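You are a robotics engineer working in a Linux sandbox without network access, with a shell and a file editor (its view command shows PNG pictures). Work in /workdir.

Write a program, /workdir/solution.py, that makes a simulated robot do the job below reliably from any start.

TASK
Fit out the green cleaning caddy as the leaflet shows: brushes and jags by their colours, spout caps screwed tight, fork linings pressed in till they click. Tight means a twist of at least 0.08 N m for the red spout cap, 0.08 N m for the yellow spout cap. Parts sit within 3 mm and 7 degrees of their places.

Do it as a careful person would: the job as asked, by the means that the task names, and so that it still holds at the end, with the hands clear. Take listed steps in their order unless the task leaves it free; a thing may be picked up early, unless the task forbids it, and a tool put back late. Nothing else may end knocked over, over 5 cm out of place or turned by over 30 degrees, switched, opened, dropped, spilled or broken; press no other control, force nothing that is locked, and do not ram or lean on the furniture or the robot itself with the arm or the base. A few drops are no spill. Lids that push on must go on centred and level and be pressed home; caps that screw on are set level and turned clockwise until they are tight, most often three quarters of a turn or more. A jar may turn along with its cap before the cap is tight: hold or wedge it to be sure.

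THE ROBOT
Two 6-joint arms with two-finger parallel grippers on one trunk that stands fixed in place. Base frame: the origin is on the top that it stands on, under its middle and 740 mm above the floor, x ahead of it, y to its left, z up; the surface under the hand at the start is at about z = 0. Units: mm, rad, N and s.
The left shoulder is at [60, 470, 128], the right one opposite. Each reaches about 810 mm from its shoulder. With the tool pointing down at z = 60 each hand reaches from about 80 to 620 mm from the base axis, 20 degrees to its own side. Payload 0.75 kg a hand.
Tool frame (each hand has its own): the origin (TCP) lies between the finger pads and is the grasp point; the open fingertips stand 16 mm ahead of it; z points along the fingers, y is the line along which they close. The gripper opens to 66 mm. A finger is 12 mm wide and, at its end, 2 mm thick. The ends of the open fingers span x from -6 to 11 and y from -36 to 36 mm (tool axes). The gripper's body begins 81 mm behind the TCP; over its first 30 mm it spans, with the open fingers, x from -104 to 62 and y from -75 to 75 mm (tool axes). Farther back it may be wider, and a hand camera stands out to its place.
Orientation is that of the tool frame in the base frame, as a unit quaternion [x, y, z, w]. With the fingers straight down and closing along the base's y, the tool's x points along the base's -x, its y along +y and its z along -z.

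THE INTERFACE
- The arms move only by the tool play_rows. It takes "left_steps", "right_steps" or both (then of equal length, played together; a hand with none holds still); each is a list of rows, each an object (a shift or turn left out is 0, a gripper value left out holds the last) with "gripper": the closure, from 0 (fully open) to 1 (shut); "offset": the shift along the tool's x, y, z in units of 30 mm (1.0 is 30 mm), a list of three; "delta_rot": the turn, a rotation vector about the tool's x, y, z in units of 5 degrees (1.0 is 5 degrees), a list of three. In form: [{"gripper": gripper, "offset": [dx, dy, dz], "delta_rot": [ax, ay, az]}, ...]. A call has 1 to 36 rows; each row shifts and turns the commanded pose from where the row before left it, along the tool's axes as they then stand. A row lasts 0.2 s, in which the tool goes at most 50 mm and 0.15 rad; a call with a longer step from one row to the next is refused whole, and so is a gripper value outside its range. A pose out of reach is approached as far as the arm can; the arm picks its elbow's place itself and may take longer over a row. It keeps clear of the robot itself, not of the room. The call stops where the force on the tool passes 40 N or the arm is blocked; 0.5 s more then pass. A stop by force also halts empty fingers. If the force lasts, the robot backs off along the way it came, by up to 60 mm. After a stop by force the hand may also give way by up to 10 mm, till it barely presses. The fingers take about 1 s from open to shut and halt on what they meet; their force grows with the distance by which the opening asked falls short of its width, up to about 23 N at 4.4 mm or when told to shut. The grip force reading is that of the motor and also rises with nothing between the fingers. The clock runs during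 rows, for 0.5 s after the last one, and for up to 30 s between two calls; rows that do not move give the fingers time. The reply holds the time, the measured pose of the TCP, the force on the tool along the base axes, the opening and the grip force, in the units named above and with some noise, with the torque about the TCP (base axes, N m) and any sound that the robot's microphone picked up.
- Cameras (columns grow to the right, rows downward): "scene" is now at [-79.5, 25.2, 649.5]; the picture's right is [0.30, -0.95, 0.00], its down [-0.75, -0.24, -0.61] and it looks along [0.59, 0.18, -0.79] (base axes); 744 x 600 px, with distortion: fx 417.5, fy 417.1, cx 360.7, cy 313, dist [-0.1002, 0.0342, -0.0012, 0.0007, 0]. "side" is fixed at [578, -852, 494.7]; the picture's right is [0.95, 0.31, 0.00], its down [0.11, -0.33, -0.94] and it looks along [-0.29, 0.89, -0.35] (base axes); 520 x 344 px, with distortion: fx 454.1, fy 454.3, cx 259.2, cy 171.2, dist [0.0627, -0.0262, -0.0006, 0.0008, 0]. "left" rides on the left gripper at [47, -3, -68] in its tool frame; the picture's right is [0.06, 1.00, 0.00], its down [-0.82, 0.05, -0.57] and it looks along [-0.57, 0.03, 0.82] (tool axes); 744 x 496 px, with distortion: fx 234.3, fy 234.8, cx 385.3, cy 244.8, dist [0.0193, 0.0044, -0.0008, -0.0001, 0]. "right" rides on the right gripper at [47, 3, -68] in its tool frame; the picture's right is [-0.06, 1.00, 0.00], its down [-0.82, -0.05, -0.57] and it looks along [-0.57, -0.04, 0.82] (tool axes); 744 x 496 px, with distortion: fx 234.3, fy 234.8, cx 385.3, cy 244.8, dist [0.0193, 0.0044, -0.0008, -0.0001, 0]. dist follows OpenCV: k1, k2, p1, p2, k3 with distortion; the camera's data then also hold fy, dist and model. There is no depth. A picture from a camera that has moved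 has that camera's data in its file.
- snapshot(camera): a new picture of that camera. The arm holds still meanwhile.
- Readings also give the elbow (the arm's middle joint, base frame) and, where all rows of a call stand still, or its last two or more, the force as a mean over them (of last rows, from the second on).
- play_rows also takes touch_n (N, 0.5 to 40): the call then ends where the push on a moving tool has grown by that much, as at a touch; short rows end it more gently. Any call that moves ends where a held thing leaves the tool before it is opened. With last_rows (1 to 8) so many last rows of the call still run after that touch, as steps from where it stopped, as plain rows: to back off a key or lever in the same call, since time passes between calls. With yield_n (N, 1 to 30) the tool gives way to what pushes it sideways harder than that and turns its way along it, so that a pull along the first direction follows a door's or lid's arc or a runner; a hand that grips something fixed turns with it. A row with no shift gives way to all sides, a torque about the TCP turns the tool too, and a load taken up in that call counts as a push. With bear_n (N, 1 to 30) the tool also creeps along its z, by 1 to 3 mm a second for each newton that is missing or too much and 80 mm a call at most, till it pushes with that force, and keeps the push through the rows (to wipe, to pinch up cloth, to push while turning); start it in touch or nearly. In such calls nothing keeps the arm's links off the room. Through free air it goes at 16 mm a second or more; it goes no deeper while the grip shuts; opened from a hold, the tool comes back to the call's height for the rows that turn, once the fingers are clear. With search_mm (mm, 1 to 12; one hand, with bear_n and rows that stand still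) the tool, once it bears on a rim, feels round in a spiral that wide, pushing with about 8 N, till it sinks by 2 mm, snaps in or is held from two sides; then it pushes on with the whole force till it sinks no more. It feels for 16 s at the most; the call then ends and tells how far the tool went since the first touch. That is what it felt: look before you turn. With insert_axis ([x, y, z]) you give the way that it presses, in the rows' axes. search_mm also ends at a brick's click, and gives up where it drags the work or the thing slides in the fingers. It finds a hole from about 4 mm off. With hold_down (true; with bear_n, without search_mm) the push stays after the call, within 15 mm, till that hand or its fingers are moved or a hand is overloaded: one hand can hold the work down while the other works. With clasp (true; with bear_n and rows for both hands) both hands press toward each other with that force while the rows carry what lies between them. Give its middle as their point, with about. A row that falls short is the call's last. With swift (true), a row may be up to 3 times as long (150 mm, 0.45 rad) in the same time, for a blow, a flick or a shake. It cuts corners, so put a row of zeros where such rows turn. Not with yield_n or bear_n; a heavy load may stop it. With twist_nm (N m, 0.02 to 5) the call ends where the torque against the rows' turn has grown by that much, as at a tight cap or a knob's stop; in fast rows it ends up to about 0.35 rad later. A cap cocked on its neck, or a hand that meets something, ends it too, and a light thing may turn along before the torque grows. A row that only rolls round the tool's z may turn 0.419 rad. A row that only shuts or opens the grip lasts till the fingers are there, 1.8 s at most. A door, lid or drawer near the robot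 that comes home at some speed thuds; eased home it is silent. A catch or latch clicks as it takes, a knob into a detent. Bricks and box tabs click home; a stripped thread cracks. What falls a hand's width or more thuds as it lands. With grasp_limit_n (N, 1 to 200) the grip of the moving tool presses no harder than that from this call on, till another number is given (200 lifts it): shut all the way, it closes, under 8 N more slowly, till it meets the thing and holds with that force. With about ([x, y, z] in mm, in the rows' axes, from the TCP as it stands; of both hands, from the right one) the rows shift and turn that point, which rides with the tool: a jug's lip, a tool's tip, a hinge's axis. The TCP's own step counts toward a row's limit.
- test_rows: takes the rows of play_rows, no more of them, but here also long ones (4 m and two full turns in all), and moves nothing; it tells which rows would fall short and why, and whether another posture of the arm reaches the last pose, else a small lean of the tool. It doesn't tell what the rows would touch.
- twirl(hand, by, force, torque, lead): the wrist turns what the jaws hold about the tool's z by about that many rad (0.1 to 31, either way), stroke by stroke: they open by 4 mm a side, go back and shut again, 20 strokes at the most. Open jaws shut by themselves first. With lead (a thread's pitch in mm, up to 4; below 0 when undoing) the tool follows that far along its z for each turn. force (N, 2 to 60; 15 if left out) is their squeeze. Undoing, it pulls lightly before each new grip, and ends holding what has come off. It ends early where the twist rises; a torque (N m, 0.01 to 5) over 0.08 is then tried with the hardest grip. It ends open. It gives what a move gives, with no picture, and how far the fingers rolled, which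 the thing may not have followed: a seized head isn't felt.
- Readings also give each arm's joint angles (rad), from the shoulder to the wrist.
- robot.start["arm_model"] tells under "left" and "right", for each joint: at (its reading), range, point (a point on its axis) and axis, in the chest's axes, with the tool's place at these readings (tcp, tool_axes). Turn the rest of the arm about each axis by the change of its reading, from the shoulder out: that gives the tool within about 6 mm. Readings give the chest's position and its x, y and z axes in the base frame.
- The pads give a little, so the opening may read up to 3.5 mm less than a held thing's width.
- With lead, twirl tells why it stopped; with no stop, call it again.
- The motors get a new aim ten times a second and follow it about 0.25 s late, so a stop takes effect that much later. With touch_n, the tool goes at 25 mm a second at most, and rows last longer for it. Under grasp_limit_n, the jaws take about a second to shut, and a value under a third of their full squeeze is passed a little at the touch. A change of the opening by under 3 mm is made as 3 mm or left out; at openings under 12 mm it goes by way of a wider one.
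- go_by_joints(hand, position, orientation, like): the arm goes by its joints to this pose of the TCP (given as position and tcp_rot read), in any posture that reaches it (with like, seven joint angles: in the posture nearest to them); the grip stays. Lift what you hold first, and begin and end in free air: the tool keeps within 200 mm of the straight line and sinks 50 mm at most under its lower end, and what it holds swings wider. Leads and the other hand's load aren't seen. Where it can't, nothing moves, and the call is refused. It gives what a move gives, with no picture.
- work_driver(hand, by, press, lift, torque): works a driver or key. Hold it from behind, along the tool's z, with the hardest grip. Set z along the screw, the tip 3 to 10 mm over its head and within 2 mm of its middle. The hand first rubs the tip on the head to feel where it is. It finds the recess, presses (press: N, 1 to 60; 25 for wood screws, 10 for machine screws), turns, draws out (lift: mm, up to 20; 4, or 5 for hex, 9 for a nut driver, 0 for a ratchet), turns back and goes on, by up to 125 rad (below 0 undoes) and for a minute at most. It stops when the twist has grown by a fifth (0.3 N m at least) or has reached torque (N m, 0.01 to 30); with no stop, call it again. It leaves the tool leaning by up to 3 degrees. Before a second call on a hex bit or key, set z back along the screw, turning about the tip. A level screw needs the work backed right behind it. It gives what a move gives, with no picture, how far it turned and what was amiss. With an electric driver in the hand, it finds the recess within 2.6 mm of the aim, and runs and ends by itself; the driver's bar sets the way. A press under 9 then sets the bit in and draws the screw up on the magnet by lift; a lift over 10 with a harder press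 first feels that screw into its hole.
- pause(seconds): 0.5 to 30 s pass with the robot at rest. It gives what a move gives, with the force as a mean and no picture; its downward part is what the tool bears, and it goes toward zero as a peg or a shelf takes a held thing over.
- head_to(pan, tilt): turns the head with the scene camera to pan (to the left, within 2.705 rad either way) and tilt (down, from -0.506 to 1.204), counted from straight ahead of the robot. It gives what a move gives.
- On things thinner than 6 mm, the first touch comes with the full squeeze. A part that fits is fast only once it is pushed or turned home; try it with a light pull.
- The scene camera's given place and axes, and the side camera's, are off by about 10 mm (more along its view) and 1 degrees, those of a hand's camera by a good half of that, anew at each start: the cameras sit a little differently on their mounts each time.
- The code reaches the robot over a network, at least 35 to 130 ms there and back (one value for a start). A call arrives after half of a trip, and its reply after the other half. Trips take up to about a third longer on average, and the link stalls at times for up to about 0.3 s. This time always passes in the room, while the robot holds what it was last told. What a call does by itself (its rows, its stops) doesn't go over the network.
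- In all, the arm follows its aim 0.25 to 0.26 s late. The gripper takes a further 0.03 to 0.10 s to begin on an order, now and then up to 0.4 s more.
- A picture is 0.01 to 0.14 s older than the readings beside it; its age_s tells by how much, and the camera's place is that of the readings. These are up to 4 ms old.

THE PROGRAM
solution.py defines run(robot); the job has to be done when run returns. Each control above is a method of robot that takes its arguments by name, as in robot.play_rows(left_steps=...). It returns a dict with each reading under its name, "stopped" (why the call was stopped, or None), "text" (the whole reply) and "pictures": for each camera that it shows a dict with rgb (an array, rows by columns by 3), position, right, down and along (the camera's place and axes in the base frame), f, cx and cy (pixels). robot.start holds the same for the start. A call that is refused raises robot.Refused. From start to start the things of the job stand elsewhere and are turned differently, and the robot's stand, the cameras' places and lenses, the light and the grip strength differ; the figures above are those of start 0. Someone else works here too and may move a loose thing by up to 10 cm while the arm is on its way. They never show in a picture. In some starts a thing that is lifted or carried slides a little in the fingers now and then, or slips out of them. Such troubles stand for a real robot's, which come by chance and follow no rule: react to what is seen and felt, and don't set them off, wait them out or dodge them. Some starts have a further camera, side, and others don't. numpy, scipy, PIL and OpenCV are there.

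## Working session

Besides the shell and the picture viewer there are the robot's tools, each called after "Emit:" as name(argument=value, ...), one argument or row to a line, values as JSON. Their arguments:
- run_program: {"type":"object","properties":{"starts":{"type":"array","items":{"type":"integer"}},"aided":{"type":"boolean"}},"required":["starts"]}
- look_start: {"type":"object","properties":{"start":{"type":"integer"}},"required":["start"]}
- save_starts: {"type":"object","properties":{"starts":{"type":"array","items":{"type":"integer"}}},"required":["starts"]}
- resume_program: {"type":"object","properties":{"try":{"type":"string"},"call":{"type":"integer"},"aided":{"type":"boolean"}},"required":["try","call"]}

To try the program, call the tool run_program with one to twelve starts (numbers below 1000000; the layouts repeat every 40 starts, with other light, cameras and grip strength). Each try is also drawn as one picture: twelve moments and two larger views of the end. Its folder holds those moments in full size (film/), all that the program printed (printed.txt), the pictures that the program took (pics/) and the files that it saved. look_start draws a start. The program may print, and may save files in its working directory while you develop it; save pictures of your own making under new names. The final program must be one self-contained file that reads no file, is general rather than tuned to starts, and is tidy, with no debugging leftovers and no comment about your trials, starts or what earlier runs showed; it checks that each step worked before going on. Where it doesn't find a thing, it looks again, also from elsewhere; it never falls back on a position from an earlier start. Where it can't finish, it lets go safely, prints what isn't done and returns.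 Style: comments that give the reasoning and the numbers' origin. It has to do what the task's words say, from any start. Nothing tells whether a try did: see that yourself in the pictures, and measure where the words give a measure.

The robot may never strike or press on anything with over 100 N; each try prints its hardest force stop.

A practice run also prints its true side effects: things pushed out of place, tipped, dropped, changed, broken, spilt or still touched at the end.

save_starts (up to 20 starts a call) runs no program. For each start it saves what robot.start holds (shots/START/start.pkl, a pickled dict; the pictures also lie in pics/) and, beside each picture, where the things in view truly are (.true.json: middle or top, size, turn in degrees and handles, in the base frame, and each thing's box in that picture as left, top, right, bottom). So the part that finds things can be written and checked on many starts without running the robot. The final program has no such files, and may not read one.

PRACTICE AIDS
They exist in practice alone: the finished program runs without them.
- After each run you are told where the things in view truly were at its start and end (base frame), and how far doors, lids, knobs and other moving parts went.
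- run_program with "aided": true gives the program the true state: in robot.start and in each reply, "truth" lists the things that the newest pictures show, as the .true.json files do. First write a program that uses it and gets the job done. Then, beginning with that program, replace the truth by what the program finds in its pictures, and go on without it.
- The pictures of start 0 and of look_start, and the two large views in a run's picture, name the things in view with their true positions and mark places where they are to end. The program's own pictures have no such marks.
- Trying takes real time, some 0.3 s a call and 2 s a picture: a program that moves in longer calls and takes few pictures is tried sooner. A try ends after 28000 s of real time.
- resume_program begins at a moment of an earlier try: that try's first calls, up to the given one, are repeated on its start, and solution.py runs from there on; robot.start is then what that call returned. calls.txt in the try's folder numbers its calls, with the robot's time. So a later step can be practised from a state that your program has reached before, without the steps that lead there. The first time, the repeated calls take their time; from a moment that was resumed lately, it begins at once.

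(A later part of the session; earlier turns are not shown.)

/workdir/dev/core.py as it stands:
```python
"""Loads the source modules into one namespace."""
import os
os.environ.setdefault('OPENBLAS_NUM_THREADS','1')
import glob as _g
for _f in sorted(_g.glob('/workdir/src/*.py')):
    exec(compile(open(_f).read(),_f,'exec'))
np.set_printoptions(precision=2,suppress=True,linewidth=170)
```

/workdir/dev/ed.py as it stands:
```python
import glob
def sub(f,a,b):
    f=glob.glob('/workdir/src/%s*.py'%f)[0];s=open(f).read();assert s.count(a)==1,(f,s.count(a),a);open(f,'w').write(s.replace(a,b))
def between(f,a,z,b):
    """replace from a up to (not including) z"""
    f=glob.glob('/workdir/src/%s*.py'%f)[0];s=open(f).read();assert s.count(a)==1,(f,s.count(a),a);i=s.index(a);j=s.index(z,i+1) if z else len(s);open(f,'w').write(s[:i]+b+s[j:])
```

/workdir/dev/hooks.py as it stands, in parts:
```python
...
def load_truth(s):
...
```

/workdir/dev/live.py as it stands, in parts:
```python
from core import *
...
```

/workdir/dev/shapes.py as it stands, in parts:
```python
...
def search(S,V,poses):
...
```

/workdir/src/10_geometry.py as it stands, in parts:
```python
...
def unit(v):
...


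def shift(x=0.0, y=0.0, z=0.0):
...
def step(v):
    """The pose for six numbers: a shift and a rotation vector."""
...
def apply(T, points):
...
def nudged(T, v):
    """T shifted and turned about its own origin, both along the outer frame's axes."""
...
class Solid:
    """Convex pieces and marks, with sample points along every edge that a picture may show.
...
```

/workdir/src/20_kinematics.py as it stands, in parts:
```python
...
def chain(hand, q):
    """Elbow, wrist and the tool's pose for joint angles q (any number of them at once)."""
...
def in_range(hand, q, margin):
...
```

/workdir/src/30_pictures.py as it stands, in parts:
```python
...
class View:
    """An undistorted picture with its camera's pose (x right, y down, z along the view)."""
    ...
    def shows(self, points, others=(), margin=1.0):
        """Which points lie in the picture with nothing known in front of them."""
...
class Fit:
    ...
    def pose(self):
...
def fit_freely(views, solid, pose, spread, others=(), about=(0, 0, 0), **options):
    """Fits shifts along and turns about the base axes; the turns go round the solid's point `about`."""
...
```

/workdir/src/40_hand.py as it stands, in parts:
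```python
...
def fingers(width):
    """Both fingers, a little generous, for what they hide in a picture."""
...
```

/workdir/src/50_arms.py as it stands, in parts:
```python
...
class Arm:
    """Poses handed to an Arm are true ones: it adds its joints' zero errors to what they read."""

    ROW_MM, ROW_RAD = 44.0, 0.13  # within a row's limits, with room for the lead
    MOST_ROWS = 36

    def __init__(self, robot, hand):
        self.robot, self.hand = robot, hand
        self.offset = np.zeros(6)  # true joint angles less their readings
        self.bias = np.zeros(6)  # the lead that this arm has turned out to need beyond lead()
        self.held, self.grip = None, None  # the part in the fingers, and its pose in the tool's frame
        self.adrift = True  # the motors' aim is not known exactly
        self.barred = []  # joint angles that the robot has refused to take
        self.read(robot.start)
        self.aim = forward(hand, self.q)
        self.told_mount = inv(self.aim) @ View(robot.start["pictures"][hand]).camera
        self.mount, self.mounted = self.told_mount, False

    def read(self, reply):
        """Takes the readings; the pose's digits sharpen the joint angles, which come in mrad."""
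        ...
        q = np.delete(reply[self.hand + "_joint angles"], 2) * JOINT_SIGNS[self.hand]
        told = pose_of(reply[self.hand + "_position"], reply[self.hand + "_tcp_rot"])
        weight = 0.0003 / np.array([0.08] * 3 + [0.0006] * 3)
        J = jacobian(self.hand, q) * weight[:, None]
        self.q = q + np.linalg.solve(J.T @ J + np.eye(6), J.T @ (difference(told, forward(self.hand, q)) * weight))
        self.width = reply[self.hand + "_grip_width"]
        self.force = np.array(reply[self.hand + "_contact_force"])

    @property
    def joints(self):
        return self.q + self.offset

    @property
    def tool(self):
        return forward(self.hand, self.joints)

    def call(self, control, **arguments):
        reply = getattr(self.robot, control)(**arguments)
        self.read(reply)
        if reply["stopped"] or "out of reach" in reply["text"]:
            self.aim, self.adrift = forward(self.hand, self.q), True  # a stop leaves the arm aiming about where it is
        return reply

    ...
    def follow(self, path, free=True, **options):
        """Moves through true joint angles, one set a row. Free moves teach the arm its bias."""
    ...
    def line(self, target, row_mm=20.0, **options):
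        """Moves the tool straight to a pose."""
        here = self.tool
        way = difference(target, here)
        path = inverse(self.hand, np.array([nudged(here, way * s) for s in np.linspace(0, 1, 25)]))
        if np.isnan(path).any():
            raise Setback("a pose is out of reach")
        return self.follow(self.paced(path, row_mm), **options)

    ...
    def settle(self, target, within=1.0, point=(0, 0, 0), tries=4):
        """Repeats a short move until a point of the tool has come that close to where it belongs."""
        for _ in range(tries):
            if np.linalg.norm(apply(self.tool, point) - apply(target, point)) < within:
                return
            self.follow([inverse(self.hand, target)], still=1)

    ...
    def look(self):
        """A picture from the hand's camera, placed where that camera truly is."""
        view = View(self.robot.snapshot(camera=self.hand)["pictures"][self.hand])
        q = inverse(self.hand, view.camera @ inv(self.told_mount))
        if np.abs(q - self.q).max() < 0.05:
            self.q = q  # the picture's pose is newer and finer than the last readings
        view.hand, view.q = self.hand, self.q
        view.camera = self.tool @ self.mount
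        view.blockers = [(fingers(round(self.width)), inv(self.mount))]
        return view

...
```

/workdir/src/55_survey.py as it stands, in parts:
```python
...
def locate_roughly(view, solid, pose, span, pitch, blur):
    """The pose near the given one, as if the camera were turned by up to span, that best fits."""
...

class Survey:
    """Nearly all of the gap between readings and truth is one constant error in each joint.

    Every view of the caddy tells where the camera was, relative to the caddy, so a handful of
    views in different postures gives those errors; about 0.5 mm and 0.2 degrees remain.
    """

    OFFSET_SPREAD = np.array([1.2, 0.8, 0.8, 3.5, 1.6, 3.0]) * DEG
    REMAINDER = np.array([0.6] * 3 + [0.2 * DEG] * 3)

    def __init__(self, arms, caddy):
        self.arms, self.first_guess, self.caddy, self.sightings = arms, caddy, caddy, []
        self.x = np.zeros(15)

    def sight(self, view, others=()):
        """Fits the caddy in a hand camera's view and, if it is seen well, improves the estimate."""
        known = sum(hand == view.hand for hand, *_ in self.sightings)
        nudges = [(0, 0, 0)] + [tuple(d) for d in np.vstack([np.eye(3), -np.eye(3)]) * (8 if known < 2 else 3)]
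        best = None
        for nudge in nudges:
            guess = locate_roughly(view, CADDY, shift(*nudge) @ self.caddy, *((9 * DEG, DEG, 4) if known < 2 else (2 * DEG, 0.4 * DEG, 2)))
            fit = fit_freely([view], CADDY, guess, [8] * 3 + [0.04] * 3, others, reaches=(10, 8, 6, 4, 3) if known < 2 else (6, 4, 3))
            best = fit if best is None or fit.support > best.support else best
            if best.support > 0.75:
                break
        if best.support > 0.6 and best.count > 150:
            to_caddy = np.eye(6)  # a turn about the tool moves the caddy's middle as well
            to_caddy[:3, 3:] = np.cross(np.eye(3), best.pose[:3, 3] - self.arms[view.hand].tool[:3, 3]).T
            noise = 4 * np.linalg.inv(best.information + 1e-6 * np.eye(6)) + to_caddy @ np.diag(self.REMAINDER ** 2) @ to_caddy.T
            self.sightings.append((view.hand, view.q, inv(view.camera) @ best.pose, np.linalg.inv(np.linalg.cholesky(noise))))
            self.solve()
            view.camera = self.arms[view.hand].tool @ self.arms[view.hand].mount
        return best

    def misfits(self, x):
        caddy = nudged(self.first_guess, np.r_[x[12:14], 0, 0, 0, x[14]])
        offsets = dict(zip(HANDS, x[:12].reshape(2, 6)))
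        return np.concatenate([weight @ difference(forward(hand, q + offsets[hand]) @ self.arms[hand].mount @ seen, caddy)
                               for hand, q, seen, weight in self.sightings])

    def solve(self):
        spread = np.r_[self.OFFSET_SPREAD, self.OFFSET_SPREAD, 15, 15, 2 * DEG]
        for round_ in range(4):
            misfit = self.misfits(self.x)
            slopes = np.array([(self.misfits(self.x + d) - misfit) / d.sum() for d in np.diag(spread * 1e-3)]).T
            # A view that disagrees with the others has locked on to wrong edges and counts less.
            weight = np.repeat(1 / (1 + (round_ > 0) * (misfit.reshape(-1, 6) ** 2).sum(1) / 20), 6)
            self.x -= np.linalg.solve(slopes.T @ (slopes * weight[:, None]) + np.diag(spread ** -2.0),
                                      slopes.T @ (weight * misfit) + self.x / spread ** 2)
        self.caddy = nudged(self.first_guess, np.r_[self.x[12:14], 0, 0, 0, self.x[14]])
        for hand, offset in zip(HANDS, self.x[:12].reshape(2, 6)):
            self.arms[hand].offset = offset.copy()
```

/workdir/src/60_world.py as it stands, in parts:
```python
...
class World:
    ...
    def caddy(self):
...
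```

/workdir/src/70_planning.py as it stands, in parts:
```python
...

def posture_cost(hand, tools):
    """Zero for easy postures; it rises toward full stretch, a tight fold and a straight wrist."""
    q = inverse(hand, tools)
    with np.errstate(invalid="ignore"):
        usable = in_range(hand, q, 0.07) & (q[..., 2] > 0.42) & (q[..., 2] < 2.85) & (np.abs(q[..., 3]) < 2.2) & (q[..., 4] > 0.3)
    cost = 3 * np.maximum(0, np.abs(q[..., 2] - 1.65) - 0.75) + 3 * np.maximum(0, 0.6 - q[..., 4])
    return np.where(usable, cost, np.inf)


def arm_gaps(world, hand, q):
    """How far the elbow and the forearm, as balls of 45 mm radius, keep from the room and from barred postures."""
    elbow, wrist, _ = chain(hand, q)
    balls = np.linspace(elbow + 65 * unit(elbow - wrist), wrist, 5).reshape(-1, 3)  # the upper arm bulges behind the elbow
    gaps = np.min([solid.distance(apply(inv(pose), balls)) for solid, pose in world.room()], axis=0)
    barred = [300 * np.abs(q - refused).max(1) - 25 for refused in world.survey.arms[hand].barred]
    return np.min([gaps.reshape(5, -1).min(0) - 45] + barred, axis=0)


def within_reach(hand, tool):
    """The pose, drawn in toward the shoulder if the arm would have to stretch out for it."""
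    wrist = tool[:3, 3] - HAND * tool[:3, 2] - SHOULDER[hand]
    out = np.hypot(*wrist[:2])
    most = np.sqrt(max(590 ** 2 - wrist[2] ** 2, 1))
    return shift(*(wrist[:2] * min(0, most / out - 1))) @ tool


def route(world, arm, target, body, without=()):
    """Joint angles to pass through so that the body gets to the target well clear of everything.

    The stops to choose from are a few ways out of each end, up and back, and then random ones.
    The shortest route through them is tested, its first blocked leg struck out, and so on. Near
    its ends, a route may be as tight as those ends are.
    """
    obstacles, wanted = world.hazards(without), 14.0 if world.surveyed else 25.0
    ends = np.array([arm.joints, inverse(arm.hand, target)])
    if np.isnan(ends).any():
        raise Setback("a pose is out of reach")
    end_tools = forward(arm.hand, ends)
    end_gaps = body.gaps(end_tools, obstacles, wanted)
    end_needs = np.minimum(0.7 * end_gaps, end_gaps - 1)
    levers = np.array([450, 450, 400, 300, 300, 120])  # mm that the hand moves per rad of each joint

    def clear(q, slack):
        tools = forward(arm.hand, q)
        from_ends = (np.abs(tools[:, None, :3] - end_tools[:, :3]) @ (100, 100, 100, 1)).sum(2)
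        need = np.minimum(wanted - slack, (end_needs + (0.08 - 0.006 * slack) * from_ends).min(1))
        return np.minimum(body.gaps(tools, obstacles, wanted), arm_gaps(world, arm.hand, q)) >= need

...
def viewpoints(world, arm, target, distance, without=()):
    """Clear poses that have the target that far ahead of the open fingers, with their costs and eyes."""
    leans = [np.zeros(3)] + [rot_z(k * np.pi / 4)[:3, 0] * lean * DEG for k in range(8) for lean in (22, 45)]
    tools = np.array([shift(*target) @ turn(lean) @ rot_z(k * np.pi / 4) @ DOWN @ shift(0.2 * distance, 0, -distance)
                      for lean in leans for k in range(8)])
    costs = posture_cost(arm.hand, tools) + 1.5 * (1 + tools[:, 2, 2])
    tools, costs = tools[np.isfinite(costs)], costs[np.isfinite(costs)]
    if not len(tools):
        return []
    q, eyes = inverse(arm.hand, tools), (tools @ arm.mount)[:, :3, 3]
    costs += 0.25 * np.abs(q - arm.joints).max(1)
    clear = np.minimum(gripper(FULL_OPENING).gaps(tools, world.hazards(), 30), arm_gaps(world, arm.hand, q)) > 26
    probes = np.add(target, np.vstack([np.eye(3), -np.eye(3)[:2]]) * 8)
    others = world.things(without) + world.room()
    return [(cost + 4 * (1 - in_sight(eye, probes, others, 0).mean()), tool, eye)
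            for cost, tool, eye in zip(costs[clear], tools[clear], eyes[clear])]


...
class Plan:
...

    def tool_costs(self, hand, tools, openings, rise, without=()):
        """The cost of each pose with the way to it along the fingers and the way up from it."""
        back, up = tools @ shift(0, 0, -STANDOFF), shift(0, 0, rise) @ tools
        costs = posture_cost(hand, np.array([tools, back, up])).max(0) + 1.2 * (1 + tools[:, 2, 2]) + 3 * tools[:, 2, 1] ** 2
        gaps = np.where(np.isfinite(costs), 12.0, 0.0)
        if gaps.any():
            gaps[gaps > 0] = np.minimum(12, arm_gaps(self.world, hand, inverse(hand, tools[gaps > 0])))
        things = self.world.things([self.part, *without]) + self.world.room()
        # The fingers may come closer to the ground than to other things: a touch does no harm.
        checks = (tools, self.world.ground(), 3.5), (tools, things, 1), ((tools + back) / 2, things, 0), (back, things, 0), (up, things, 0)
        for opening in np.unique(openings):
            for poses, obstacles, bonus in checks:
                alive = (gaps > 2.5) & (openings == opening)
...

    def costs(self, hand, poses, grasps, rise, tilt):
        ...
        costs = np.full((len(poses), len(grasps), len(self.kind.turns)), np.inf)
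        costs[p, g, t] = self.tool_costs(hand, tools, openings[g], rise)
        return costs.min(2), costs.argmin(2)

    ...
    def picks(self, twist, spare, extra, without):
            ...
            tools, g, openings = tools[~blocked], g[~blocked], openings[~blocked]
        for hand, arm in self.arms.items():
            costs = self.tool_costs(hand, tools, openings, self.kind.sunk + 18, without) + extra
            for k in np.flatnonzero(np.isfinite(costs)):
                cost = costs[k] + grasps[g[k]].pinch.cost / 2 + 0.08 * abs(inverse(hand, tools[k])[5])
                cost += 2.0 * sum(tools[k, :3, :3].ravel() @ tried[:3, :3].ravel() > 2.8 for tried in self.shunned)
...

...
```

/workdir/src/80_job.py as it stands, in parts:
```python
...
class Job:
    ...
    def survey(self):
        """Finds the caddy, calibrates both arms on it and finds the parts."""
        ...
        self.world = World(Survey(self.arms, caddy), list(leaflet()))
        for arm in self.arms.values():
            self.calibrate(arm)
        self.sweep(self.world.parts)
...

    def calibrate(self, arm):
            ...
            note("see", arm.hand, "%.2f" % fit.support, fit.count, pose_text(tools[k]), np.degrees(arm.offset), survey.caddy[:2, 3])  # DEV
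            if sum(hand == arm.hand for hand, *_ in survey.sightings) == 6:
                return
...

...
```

```bash
cd /workdir/dev && python3 - <<'E'
from ed import *
# --- arms
sub('50','''"""Poses handed to an Arm are true ones: it adds its joints' zero errors to what they read."""''','''"""Poses and joint angles handed to an Arm are true ones: it allows for the errors of its readings."""''')
sub('50','''        self.offset = np.zeros(6)  # true joint angles less their readings
''','''        self.set_errors(np.zeros(14))
''')
between('50','''    @property
    def joints(self):''','''    def call(''','''    def set_errors(self, errors):
        """The joints' zero errors, the shift and tilt of the arm's foot, and the shift of its hand."""
        foot = shift(*SHOULDER[self.hand])
        self.offset, self.base, self.tip = errors[:6], foot @ step(np.r_[errors[6:11], 0]) @ inv(foot), shift(*errors[11:])

    def forward(self, joints):
        return self.base @ forward(self.hand, joints) @ self.tip

    def inverse(self, tool):
        return inverse(self.hand, inv(self.base) @ tool @ inv(self.tip))

    @property
    def joints(self):
        return self.q + self.offset

    @property
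    def tool(self):
        return self.forward(self.joints)

    def camera(self, q):
        return self.forward(q + self.offset) @ self.mount

''')
sub('50','path = inverse(self.hand, np.array([nudged','path = self.inverse(np.array([nudged')
sub('50','self.follow([inverse(self.hand, target)], still=1)','self.follow([self.inverse(target)], still=1)')
sub('50','self.barred.append(inverse(self.hand, passed[first + int(re.search(r"row (\\d+)", verdict).group(1)) - 1]))','self.barred.append(inverse(self.hand, passed[first + int(re.search(r"row (\\d+)", verdict).group(1)) - 1]) + self.offset)')
sub('50','''        view.hand, view.q = self.hand, self.q
        view.camera = self.tool @ self.mount
''','''        view.arm, view.q, view.camera = self, self.q, self.camera(self.q)
''')
# --- survey
between('55','class Survey:',None,'''class Survey:
    """Nearly all of the gap between readings and truth is constant errors in the joints and the arm's foot.

    Every view of the caddy tells where the camera was, relative to the caddy, so a handful of
    views in different postures gives those errors; about 0.8 mm and 0.3 degrees remain.
    """

    ARM_SPREAD = np.r_[np.array([1.2, 0.8, 0.8, 3.5, 2.0, 3.0]) * DEG, 8, 5, 3, 0.3 * DEG, 0.4 * DEG, 0.8, 0.8, 0.8]
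    SPREAD = np.r_[ARM_SPREAD, ARM_SPREAD, 15, 15, 2 * DEG]
    REMAINDER = np.array([0.6] * 3 + [0.25 * DEG] * 3)

    def __init__(self, arms, caddy):
        self.arms, self.first_guess, self.caddy, self.sightings = arms, caddy, caddy, []
        self.x = np.zeros(len(self.SPREAD))

    def count(self, arm):
        return sum(seen_by is arm for seen_by, *_ in self.sightings)

    def sight(self, view, others=()):
        """Fits the caddy in a hand camera's view and, if it is seen well, improves the estimate."""
        rough, best = self.count(view.arm) < 2, None
        axes = np.vstack([np.eye(3), -np.eye(3)])
        for nudge in np.vstack([np.zeros(3), 8 * axes, 22 * axes] if rough else [np.zeros(3), 4 * axes]):
            guess = locate_roughly(view, CADDY, shift(*nudge) @ self.caddy, *((9 * DEG, DEG, 4) if rough else (2 * DEG, 0.4 * DEG, 2)))
            fit = fit_freely([view], CADDY, guess, [8] * 3 + [0.04] * 3, others, reaches=(10, 8, 6, 4, 3) if rough else (6, 4, 3))
            best = fit if best is None or fit.support > best.support else best
            if best.support > 0.75 or best.count < 100:
                break
        if best.support > 0.65 and best.count > 200:
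            to_caddy = np.eye(6)  # a turn about the tool moves the caddy's middle as well
            to_caddy[:3, 3:] = np.cross(np.eye(3), best.pose[:3, 3] - view.arm.forward(view.q)[:3, 3]).T
            noise = 4 * np.linalg.inv(best.information + 1e-6 * np.eye(6)) + to_caddy @ np.diag(self.REMAINDER ** 2) @ to_caddy.T
            self.sightings.append((view.arm, view.q, inv(view.camera) @ best.pose, np.linalg.inv(np.linalg.cholesky(noise))))
            self.solve()
        return best

    def adopt(self, x):
        self.caddy = nudged(self.first_guess, np.r_[x[-3:-1], 0, 0, 0, x[-1]])
        for arm, errors in zip(self.arms.values(), x[:-3].reshape(2, -1)):
            arm.set_errors(errors)

    def misfits(self, x):
        self.adopt(x)
        arms, q, seen, weights = zip(*self.sightings)
        cameras = {arm: arm.camera(np.array(q)) for arm in self.arms.values()}
        caddies = np.array([cameras[arm][k] for k, arm in enumerate(arms)]) @ seen
        errors = np.c_[caddies[:, :3, 3] - self.caddy[:3, 3], Rotation.from_matrix(caddies[:, :3, :3] @ self.caddy[:3, :3].T).as_rotvec()]
        return np.einsum("nij,nj->ni", weights, errors).ravel()

    def solve(self):
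        for round_ in range(4):
            misfit = self.misfits(self.x)
            slopes = np.array([(self.misfits(self.x + d) - misfit) / d.sum() for d in np.diag(self.SPREAD * 1e-3)]).T
            # A view that disagrees with the others has locked on to wrong edges and counts less.
            weight = np.repeat(1 / (1 + (round_ > 0) * (misfit.reshape(-1, 6) ** 2).sum(1) / 20), 6)
            self.x = self.x - np.linalg.solve(slopes.T @ (slopes * weight[:, None]) + np.diag(self.SPREAD ** -2.0),
                                              slopes.T @ (weight * misfit) + self.x / self.SPREAD ** 2)
        self.adopt(self.x)
''')
# --- planner
f='/workdir/src/70_planning.py';s=open(f).read()
for a,b in [('def posture_cost(hand, tools):','def posture_cost(arm, tools):'),('    q = inverse(hand, tools)\n','    q = arm.inverse(tools)\n'),('in_range(hand, q, 0.07)','in_range(arm.hand, q, 0.07)'),
 ('def arm_gaps(world, hand, q):','def arm_gaps(world, arm, q):'),('chain(hand, q)\n    balls = np.linspace(elbow + 65 * unit(elbow - wrist), wrist, 5).reshape(-1, 3)  # the upper arm bulges behind the elbow','chain(arm.hand, q)\n    bulge = elbow + 65 * unit(elbow - wrist)  # the upper arm stands out behind the elbow\n    balls = apply(arm.base, np.linspace(bulge, wrist, 5).reshape(-1, 3))'),
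 ('world.survey.arms[hand].barred','arm.barred'),('inverse(arm.hand, ','arm.inverse('),('forward(arm.hand, ','arm.forward('),('arm_gaps(world, arm.hand, q)','arm_gaps(world, arm, q)'),('posture_cost(arm.hand, ','posture_cost(arm, '),
 ('def tool_costs(self, hand,','def tool_costs(self, arm,'),('posture_cost(hand, np','posture_cost(arm, np'),('arm_gaps(self.world, hand, inverse(hand, tools[gaps > 0]))','arm_gaps(self.world, arm, arm.inverse(tools[gaps > 0]))'),
 ('self.tool_costs(hand, tools, openings[g], rise)','self.tool_costs(self.arms[hand], tools, openings[g], rise)'),('        for hand, arm in self.arms.items():\n            costs = self.tool_costs(hand,','        for arm in self.arms.values():\n            costs = self.tool_costs(arm,'),('inverse(hand, tools[k])','arm.inverse(tools[k])'),
 ('np.sqrt(max(590 ** 2','np.sqrt(max(580 ** 2')]:
    assert a in s,a;s=s.replace(a,b)
open(f,'w').write(s)
sub('80','posture_cost(arm.hand, tools)','posture_cost(arm, tools)');sub('80','inverse(arm.hand, tools)','arm.inverse(tools)')
sub('80','sum(hand == arm.hand for hand, *_ in survey.sightings) == 6','survey.count(arm) == 6')
E
cat > cache.py <<'E'
"""views of a survey run, recalibrated with the present code"""
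from viz import *
import live,rec,types,core
def truth_caddy():
    return shift(311,187+min(t['centre'][1] for t in core.TRUE0 if t['name']=='caddy fork')-425,0)
def load(run,nsight=22,fresh=False):
    D=pickle.load(open(f'/workdir/dev/cache/{run}.pkl','rb'));V=[];A={};core.load_truth(int(run.split('start')[1]))
    for h,(o,m,t) in D['arms'].items():
        a=A[h]=Arm.__new__(Arm);a.hand=h;a.mount=m;a.barred=[];a.set_errors(np.zeros(14));a.q=inverse(h,shift(330,SHOULDER[h][1],280)@DOWN)
    S=Survey(A,D['caddy']);have=D.get('x%d'%nsight) is not None and not fresh
    for k,h,q,p in D['views']:
        v=View({**p,'rgb':cv2.imdecode(p['rgb'],1)});v.arm,v.q,v.k=A[h],q,k;v.camera=A[h].camera(q);v.blockers=[(fingers(66),inv(A[h].mount))];V.append(v)
        if not have and len(V)<=nsight: S.sight(v);v.__dict__.pop('edge_distance',None)
    if not have:
        D['x%d'%nsight]=S.x;pickle.dump(D,open(f'/workdir/dev/cache/{run}.pkl','wb'));print(run,len(S.sightings),np.sqrt((S.misfits(S.x)**2).mean()))
    S.adopt(D['x%d'%nsight])
    for v in V: v.camera=v.arm.camera(v.q)
    return S,V
RUNS=['011_start%d'%s for s in (12,38,30,17,27,16,13,3)]
E
cat > fx.py <<'E'
"""fixtures and socketed parts relative to the caddy, view by view"""
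from cache import *
R={}
for run in RUNS[int(sys.argv[1])::2]:
    S,V=load(run);C=S.caddy
    items={'fork1':(FORK.solid,shift(134,238,15)),'fork2':(FORK.solid,shift(134,308,15)),'handle':(HANDLE.solid,shift(99,-392,16)),'ybrush':(BRUSHES['yellow'].solid,shift(144,143,18)),'bbrush':(BRUSHES['blue'].solid,shift(144,-81,18)),'rjag':(JAGS['red'].solid,shift(144,-137,18)),'bjag':(JAGS['blue'].solid,shift(144,87,18)),
       'rack':(Solid([box((-11,11),(-160,160),(12,32))]),shift(144,3,0)),'hold1':(Solid([box((-44.5,44.5),(-16,16),(12,38))]),shift(134,238,0)),'hholder':(Solid([box((-13,13),(-13,13),(12,38))]),shift(99,-392,0)),'mat':(Solid([box((-114.4,193),(-426,431),(11.9,12))]),np.eye(4))}
    for n,(so,P) in items.items():
        vs=sorted([v for v in V if v.shows(apply(C@P,so.centre)[None])[0]],key=lambda v:np.linalg.norm(v.camera[:3,3]-apply(C@P,so.centre)))[:12]
        Fit.VIEW_SLACK=.7
        f=fit_freely(vs,so,C@P,(4,4,4,.001,.001,.001),[(CADDY,C)]+[(l,C) for l in LEAFLETS],reaches=(6,4,3,3))
        R.setdefault(n,[]).append(np.r_[(inv(C)@f.pose)[:3,3],f.support])
for n,r in R.items(): print(n,np.mean(r,0),np.std(r,0))
E
python3 fx.py 0 > f0.txt & python3 fx.py 1; wait; cat f0.txt
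```

```text
011_start38 18 1.3932934164634438
011_start17 20 1.123955336441636
011_start16 20 0.9622271554506073
011_start3 21 1.405485258609995
fork1 [134.65 235.23  14.19   0.71] [0.55 0.89 0.36 0.03]
fork2 [135.09 304.65  14.32   0.63] [0.23 0.78 0.48 0.02]
handle [ 100.84 -395.22   15.45    0.72] [0.45 0.29 0.46 0.04]
ybrush [144.63 139.98  18.99   0.67] [0.62 0.43 0.49 0.01]
bbrush [145.31 -83.58  18.04   0.68] [0.58 0.25 0.31 0.04]
rjag [ 145.13 -139.56   18.08    0.76] [0.37 0.31 0.33 0.02]
bjag [144.67  84.14  18.53   0.79] [0.35 0.26 0.27 0.02]
rack [144.78   0.1   -1.61   0.84] [0.88 0.5  0.93 0.03]
hold1 [134.81 236.61  -0.4    0.53] [0.61 1.82 1.72 0.04]
hholder [ 100.32 -395.34   -1.35    0.73] [0.66 0.53 0.31 0.02]
mat [ 0.58 -3.86 -0.67  0.86] [0.28 1.81 0.15 0.03]
011_start12 19 1.1806900722356004
011_start30 20 1.0504943931193382
011_start27 20 1.2517449643503944
011_start13 20 1.1346114074011686
fork1 [134.61 235.18  14.29   0.7 ] [0.19 0.25 0.46 0.05]
fork2 [135.71 304.73  13.85   0.63] [0.74 0.05 0.25 0.03]
handle [ 100.6  -395.52   14.84    0.74] [0.61 0.45 0.17 0.05]
ybrush [144.79 139.94  18.92   0.68] [0.44 0.33 0.37 0.03]
bbrush [144.78 -83.7   18.42   0.67] [0.26 0.53 0.22 0.04]
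rjag [ 144.69 -139.84   17.9     0.75] [0.37 0.81 0.33 0.04]
bjag [144.79  83.81  18.36   0.77] [0.04 0.28 0.09 0.02]
rack [144.91   0.13  -1.64   0.83] [0.44 0.45 0.61 0.04]
hold1 [134.81 236.62  -0.24   0.54] [0.64 1.52 1.51 0.03]
hholder [ 100.58 -395.46   -1.77    0.73] [0.72 0.27 0.34 0.05]
mat [-0.11 -2.75 -0.92  0.85] [0.27 1.57 0.32 0.02]
```

```bash
cd /workdir && wc -l src/*.py dev/*.py && cat src/10_geometry.py
```

```text
   305 src/10_geometry.py
    82 src/20_kinematics.py
   249 src/30_pictures.py
    42 src/40_hand.py
   106 src/45_models.py
   127 src/47_kinds.py
   186 src/50_arms.py
    95 src/55_survey.py
   180 src/60_world.py
   269 src/70_planning.py
   116 src/80_job.py
    40 dev/bundle.py
    19 dev/cache.py
    21 dev/cad2.py
    49 dev/caddy.py
    22 dev/cal5.py
    16 dev/cal6.py
    30 dev/cal7.py
    40 dev/cols.py
     9 dev/cols2.py
     7 dev/core.py
     6 dev/ed.py
    32 dev/ex.py
    22 dev/fing2.py
    38 dev/fing3.py
    26 dev/fingers.py
    13 dev/fr.py
    18 dev/fr2.py
    26 dev/fr3.py
     7 dev/fr4.py
    10 dev/fr5.py
    13 dev/fx.py
    18 dev/hooks.py
    18 dev/kin0.py
    25 dev/kin1.py
    22 dev/live.py
    12 dev/mont.py
    17 dev/plot.py
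    30 dev/probe.py
    23 dev/r3.py
    50 dev/rec.py
    80 dev/shapes.py
    34 dev/shapes2.py
    18 dev/shapes3.py
     8 dev/t1.py
    45 dev/t2.py
    11 dev/tab.py
    18 dev/tr.py
    16 dev/tr2.py
     8 dev/v8.py
    34 dev/viz.py
    63 dev/xl.py
  2771 total
import collections
import functools
import itertools
import re

import cv2
import numpy as np
from scipy.sparse.csgraph import dijkstra
from scipy.spatial import ConvexHull
from scipy.spatial.transform import Rotation

cv2.setNumThreads(1)


# ======================================================================================
# Poses (4 x 4 matrices, mm and rad) and solids made of convex pieces
# ======================================================================================

EX, EY, EZ = np.eye(3)
DEG = np.pi / 180


def unit(v):
    v = np.asarray(v, float)
    return v / np.maximum(np.linalg.norm(v, axis=-1, keepdims=True), 1e-12)


def shift(x=0.0, y=0.0, z=0.0):
    T = np.eye(4)
    T[:3, 3] = x, y, z
    return T


def turn(rotvec):
    T = np.eye(4)
    T[:3, :3] = cv2.Rodrigues(np.asarray(rotvec, float))[0]
    return T


def rot_x(angle):
    return turn(EX * angle)


def rot_y(angle):
    return turn(EY * angle)


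def rot_z(angle):
    return turn(EZ * angle)


def step(v):
    """The pose for six numbers: a shift and a rotation vector."""
    T = turn(v[3:6])
    T[:3, 3] = v[:3]
    return T


def unstep(T):
    return np.r_[T[:3, 3], Rotation.from_matrix(T[:3, :3]).as_rotvec()]


def inv(T):
    U = T.copy()
    U[..., :3, :3] = np.swapaxes(T[..., :3, :3], -1, -2)
    U[..., :3, 3:] = -U[..., :3, :3] @ T[..., :3, 3:]
    return U


def apply(T, points):
    return np.asarray(points) @ T[:3, :3].T + T[:3, 3]


def nudged(T, v):
    """T shifted and turned about its own origin, both along the outer frame's axes."""
    U = turn(v[3:6]) @ T
    U[:3, 3] = T[:3, 3] + v[:3]
    return U


def difference(A, B):
    """The six numbers v for which nudged(B, v) is A."""
    return np.r_[A[:3, 3] - B[:3, 3], Rotation.from_matrix(A[:3, :3] @ B[:3, :3].T).as_rotvec()]


def apart(A, B):
    """Distance and angle between two poses."""
    v = difference(A, B)
    return np.linalg.norm(v[:3]), np.linalg.norm(v[3:])


def angle_between(a, b):
    return np.arccos(np.clip(unit(a) @ unit(b), -1, 1))


def swing(a, b):
    """The smallest rotation vector that turns direction a into direction b."""
    return unit(np.cross(a, b)) * angle_between(a, b)


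class Piece:
    """A convex body: its corners, its face planes (n, d with n.x + d <= 0 inside) and colour."""

    def __init__(self, corners, colour=None):
        self.corners = np.asarray(corners, float)
        self.colour = colour
        self.hull = ConvexHull(self.corners)
        _, first = np.unique(np.round(self.hull.equations, 4) + 0.0, axis=0, return_index=True)
        self.planes = self.hull.equations[first]
        self.centre = (self.corners.min(0) + self.corners.max(0)) / 2
        self.radius = np.linalg.norm(self.corners - self.centre, axis=1).max()

    def distance(self, points):
        """Signed distance; near an outer edge it errs on the short, safe side."""
        return (points @ self.planes[:, :3].T + self.planes[:, 3]).max(-1)

    def fences(self):
        """Planes that touch the piece: its faces, and a fan of them round every sharp edge."""
        fans = [unit(n + (m - n) * share) for _, _, n, m in self.edges() if n @ m < 0.8 for share in (0.3, 0.5, 0.7)]
        normals = unit(np.unique(np.round(list(self.planes[:, :3]) + fans, 3) + 0.0, axis=0))
        return np.c_[normals, -(self.corners @ normals.T).max(0)]

    def gap(self, poses, other):
        """The distance to another piece at each of some poses in its frame; never too long."""
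        def beyond(fences, corners):
            return (fences @ corners).min(2).max(1)
        ours, theirs = (np.c_[piece.corners, np.ones(len(piece.corners))].T for piece in (self, other))
        return np.maximum(beyond(other.fences, poses @ ours), beyond(self.fences, inv(poses) @ theirs))

    def hides(self, eye, points, margin):
        """Which sight lines from the eye to the points pass through the piece, grown by margin."""
        near = self.planes[:, :3] @ eye + self.planes[:, 3] - margin
        far = points @ self.planes[:, :3].T + self.planes[:, 3] - margin
        with np.errstate(divide="ignore", invalid="ignore"):
            crossing = near / (near - far)
        enter = np.where(near > 0, np.where(far < 0, crossing, 2.0), 0.0).max(1)
        leave = np.where((near <= 0) & (far > 0), crossing, 1.0).min(1)
        return enter < leave

    def top(self, xy, pose):
        """The height over these places of the piece at a pose; minus infinity beside it."""
        planes = self.planes @ inv(pose)
        up = planes[planes[:, 2] > 0.01]
        z = (-(xy @ up[:, :2].T + up[:, 3]) / up[:, 2]).min(1)
        return np.where((np.c_[xy, z] @ planes[:, :3].T + planes[:, 3]).max(1) < 0.01, z, -np.inf)

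    def scatter(self, spacing):
        """Points spread evenly over the faces, and their normals."""
        a, b, c = self.corners[self.hull.simplices].transpose(1, 0, 2)
        run = np.cumsum(np.linalg.norm(np.cross(b - a, c - a), axis=1) / 2)
        ranks = np.arange(0.5, max(run[-1] / spacing ** 2, 8))
        face = np.searchsorted(run, ranks / (ranks[-1] + 0.5) * run[-1])
        shares = np.outer(ranks, (0.7549, 0.5698)) % 1  # steps by the plastic number never bunch up
        shares = np.where(shares.sum(1, keepdims=True) > 1, 1 - shares, shares)
        return a[face] + shares[:, :1] * (b - a)[face] + shares[:, 1:] * (c - a)[face], self.hull.equations[face, :3]

    def edges(self):
        """Each edge as its two ends and the normals of the two faces that meet in it."""
        normals = self.hull.equations[:, :3]
        for i, neighbours in enumerate(self.hull.neighbors):
            for k, j in enumerate(neighbours):
                if j > i and normals[i] @ normals[j] < 0.9999:
                    a, b = self.corners[np.delete(self.hull.simplices[i], k)]
                    yield a, b, normals[i], normals[j]


def box(xs, ys, zs, colour=None, bevel=0.0):
    corners = np.array(list(itertools.product(xs, ys, zs)), float)
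    if bevel:
        inward = np.sign(corners.mean(0) - corners) * bevel
        corners = np.vstack([corners + inward * keep for keep in 1 - np.eye(3)])
    return Piece(corners, colour)


def prism(outline, ys, colour=None):
    """A convex outline in x and z, drawn out along y."""
    return Piece([(x, y, z) for x, z in outline for y in ys], colour)


def ring(radius, z, at=(0, 0), sides=24):
    angles = np.arange(sides) * 2 * np.pi / sides
    radius = radius * 2 / (1 + np.cos(np.pi / sides))  # as much outside the circle as inside
    return np.c_[at[0] + radius * np.cos(angles), at[1] + radius * np.sin(angles), np.full(sides, z)]


def lathe(profile, colour=None, at=(0, 0), sides=24):
    """A convex profile of (radius, z) turned about the vertical."""
    return Piece(np.vstack([ring(r, z, at, sides) for r, z in profile]), colour)


def rectangle(centre, size, z):
    signs = np.array([(-1, -1), (1, -1), (1, 1), (-1, 1)])
    return np.c_[np.add(centre, signs * np.divide(size, 2)), np.full(4, z)]


class Mark:
    """An outline on a face (a hole's rim, a label) or, with two points, a single line."""

    def __init__(self, points, normal, colour=None):
        self.points, self.normal, self.colour = np.asarray(points, float), unit(normal), colour

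    def covers(self, points):
        sides = np.cross(np.roll(self.points, -1, 0) - self.points, points[:, None] - self.points) @ self.normal
        return (np.abs((points - self.points[0]) @ self.normal) < 0.1) & ((sides > 0).all(1) | (sides < 0).all(1))

    def edges(self):
        count = len(self.points)
        for i in range(count if count > 2 else 1):
            yield self.points[i], self.points[(i + 1) % count], self.normal, self.normal


Edges = collections.namedtuple("Edges", "points spans face1 face2 sharp")


class Solid:
    """Convex pieces and marks, with sample points along every edge that a picture may show.

    An edge shows where it is the outline as seen from the camera. If it is sharp it shows
    between two visible faces too, unless `rounded` says that the real edges are eased.
    """

    def __init__(self, pieces, marks=(), spacing=2.0, rounded=False):
        self.pieces, self.marks = list(pieces), list(marks)
        self.corners = np.vstack([piece.corners for piece in self.pieces])
        self.centre = (self.corners.min(0) + self.corners.max(0)) / 2
        self.radius = np.linalg.norm(self.corners - self.centre, axis=1).max()
        self.spacing, self.rounded = spacing, rounded

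    def edges(self):
        rows = []
        for owner in self.pieces + self.marks:
            is_mark = isinstance(owner, Mark)
            for a, b, n1, n2 in owner.edges():
                length = np.linalg.norm(b - a)
                count = max(1, round(length / self.spacing))
                sharp = is_mark or (n1 @ n2 < 0.6 and not self.rounded)
                rows += [(*(a + (b - a) * (k + 0.5) / count), *((b - a) / count), *n1, *n2, sharp, is_mark)
                         for k in range(count)]
        rows = np.array(rows)
        # A seam where one piece lies against another is no edge of the whole.
        buried = np.zeros(len(rows), bool)
        for face, other in ((6, 9), (9, 6)):
            n, m = rows[:, face:face + 3], rows[:, other:other + 3]
            inward = -unit(m - n * (m * n).sum(1, keepdims=True))
            buried |= self.distance(rows[:, :3] + 0.2 * n + 0.05 * inward) < 0
        rows = rows[~buried | (rows[:, 13] > 0)]
        return Edges(*(part.copy() for part in np.split(rows[:, :12], 4, axis=1)), rows[:, 12] > 0)

    def distance(self, points):
        return np.min([piece.distance(points) for piece in self.pieces], axis=0)

    def skin(self):
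        """Some 600 points on the surface, with their normals and the index of their colour."""
        spacing = np.sqrt(sum(piece.hull.area for piece in self.pieces) / 600)
        scattered = [piece.scatter(spacing) for piece in self.pieces]
        colours = np.concatenate([[COLOURS.index(piece.colour)] * len(points) for piece, (points, _) in zip(self.pieces, scattered)])
        points, normals = map(np.vstack, zip(*scattered))
        for mark in self.marks:
            if mark.colour:
                colours[mark.covers(points)] = COLOURS.index(mark.colour)
        bare = self.distance(points + 0.3 * normals) > 0
        return points[bare], normals[bare], colours[bare]

    def hides(self, eye, points, margin):
        hidden = np.zeros(len(points), bool)
        rays = unit(points - eye)
        for piece in self.pieces:
            to_centre = piece.centre - eye
            close = to_centre @ to_centre - (rays @ to_centre) ** 2 < (piece.radius + abs(margin)) ** 2
            if close.any():
                hidden[close] |= piece.hides(eye, points[close], margin)
        return hidden

    def seen_from(self, eye):
        """Indices of the edge samples that show from an eye given in the solid's frame."""
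        edges = self.edges
        rays = unit(eye - edges.points)
        a, b = np.einsum("ij,ij->i", rays, edges.face1), np.einsum("ij,ij->i", rays, edges.face2)
        shown = np.flatnonzero((a * b < 0) | (edges.sharp & (np.minimum(a, b) > 0.12)))
        return shown[~self.hides(eye, edges.points[shown], -0.3)]

    def moved(self, pose):
        return Solid([Piece(apply(pose, piece.corners)) for piece in self.pieces])

    def gaps(self, poses, obstacles, cap):
        """For each pose, the least distance to some (solid, pose) pairs; exact only from -1 to cap."""
        gap = np.full(len(poses), float(cap))
        centres = np.array([(*piece.centre, 1) for piece in self.pieces])
        radii = np.array([piece.radius for piece in self.pieces])
        middles = (poses @ np.r_[self.centre, 1])[:, :3]
        for solid, at in obstacles:
            close = np.linalg.norm(middles - apply(at, solid.centre), axis=1) < self.radius + solid.radius + cap
            close = np.flatnonzero(close & (gap > -1))
            local = inv(at) @ poses[close]
            spheres = np.swapaxes(local @ centres.T, 1, 2)[..., :3]
            for other in solid.pieces if len(close) else ():
                least = other.distance(spheres) - radii
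                for k in np.flatnonzero(least.min(0) < cap):
                    near = (least[:, k] < gap[close]) & (gap[close] > -1)
                    if near.any():
                        gap[close[near]] = np.minimum(gap[close[near]], self.pieces[k].gap(local[near], other))
        return gap
```

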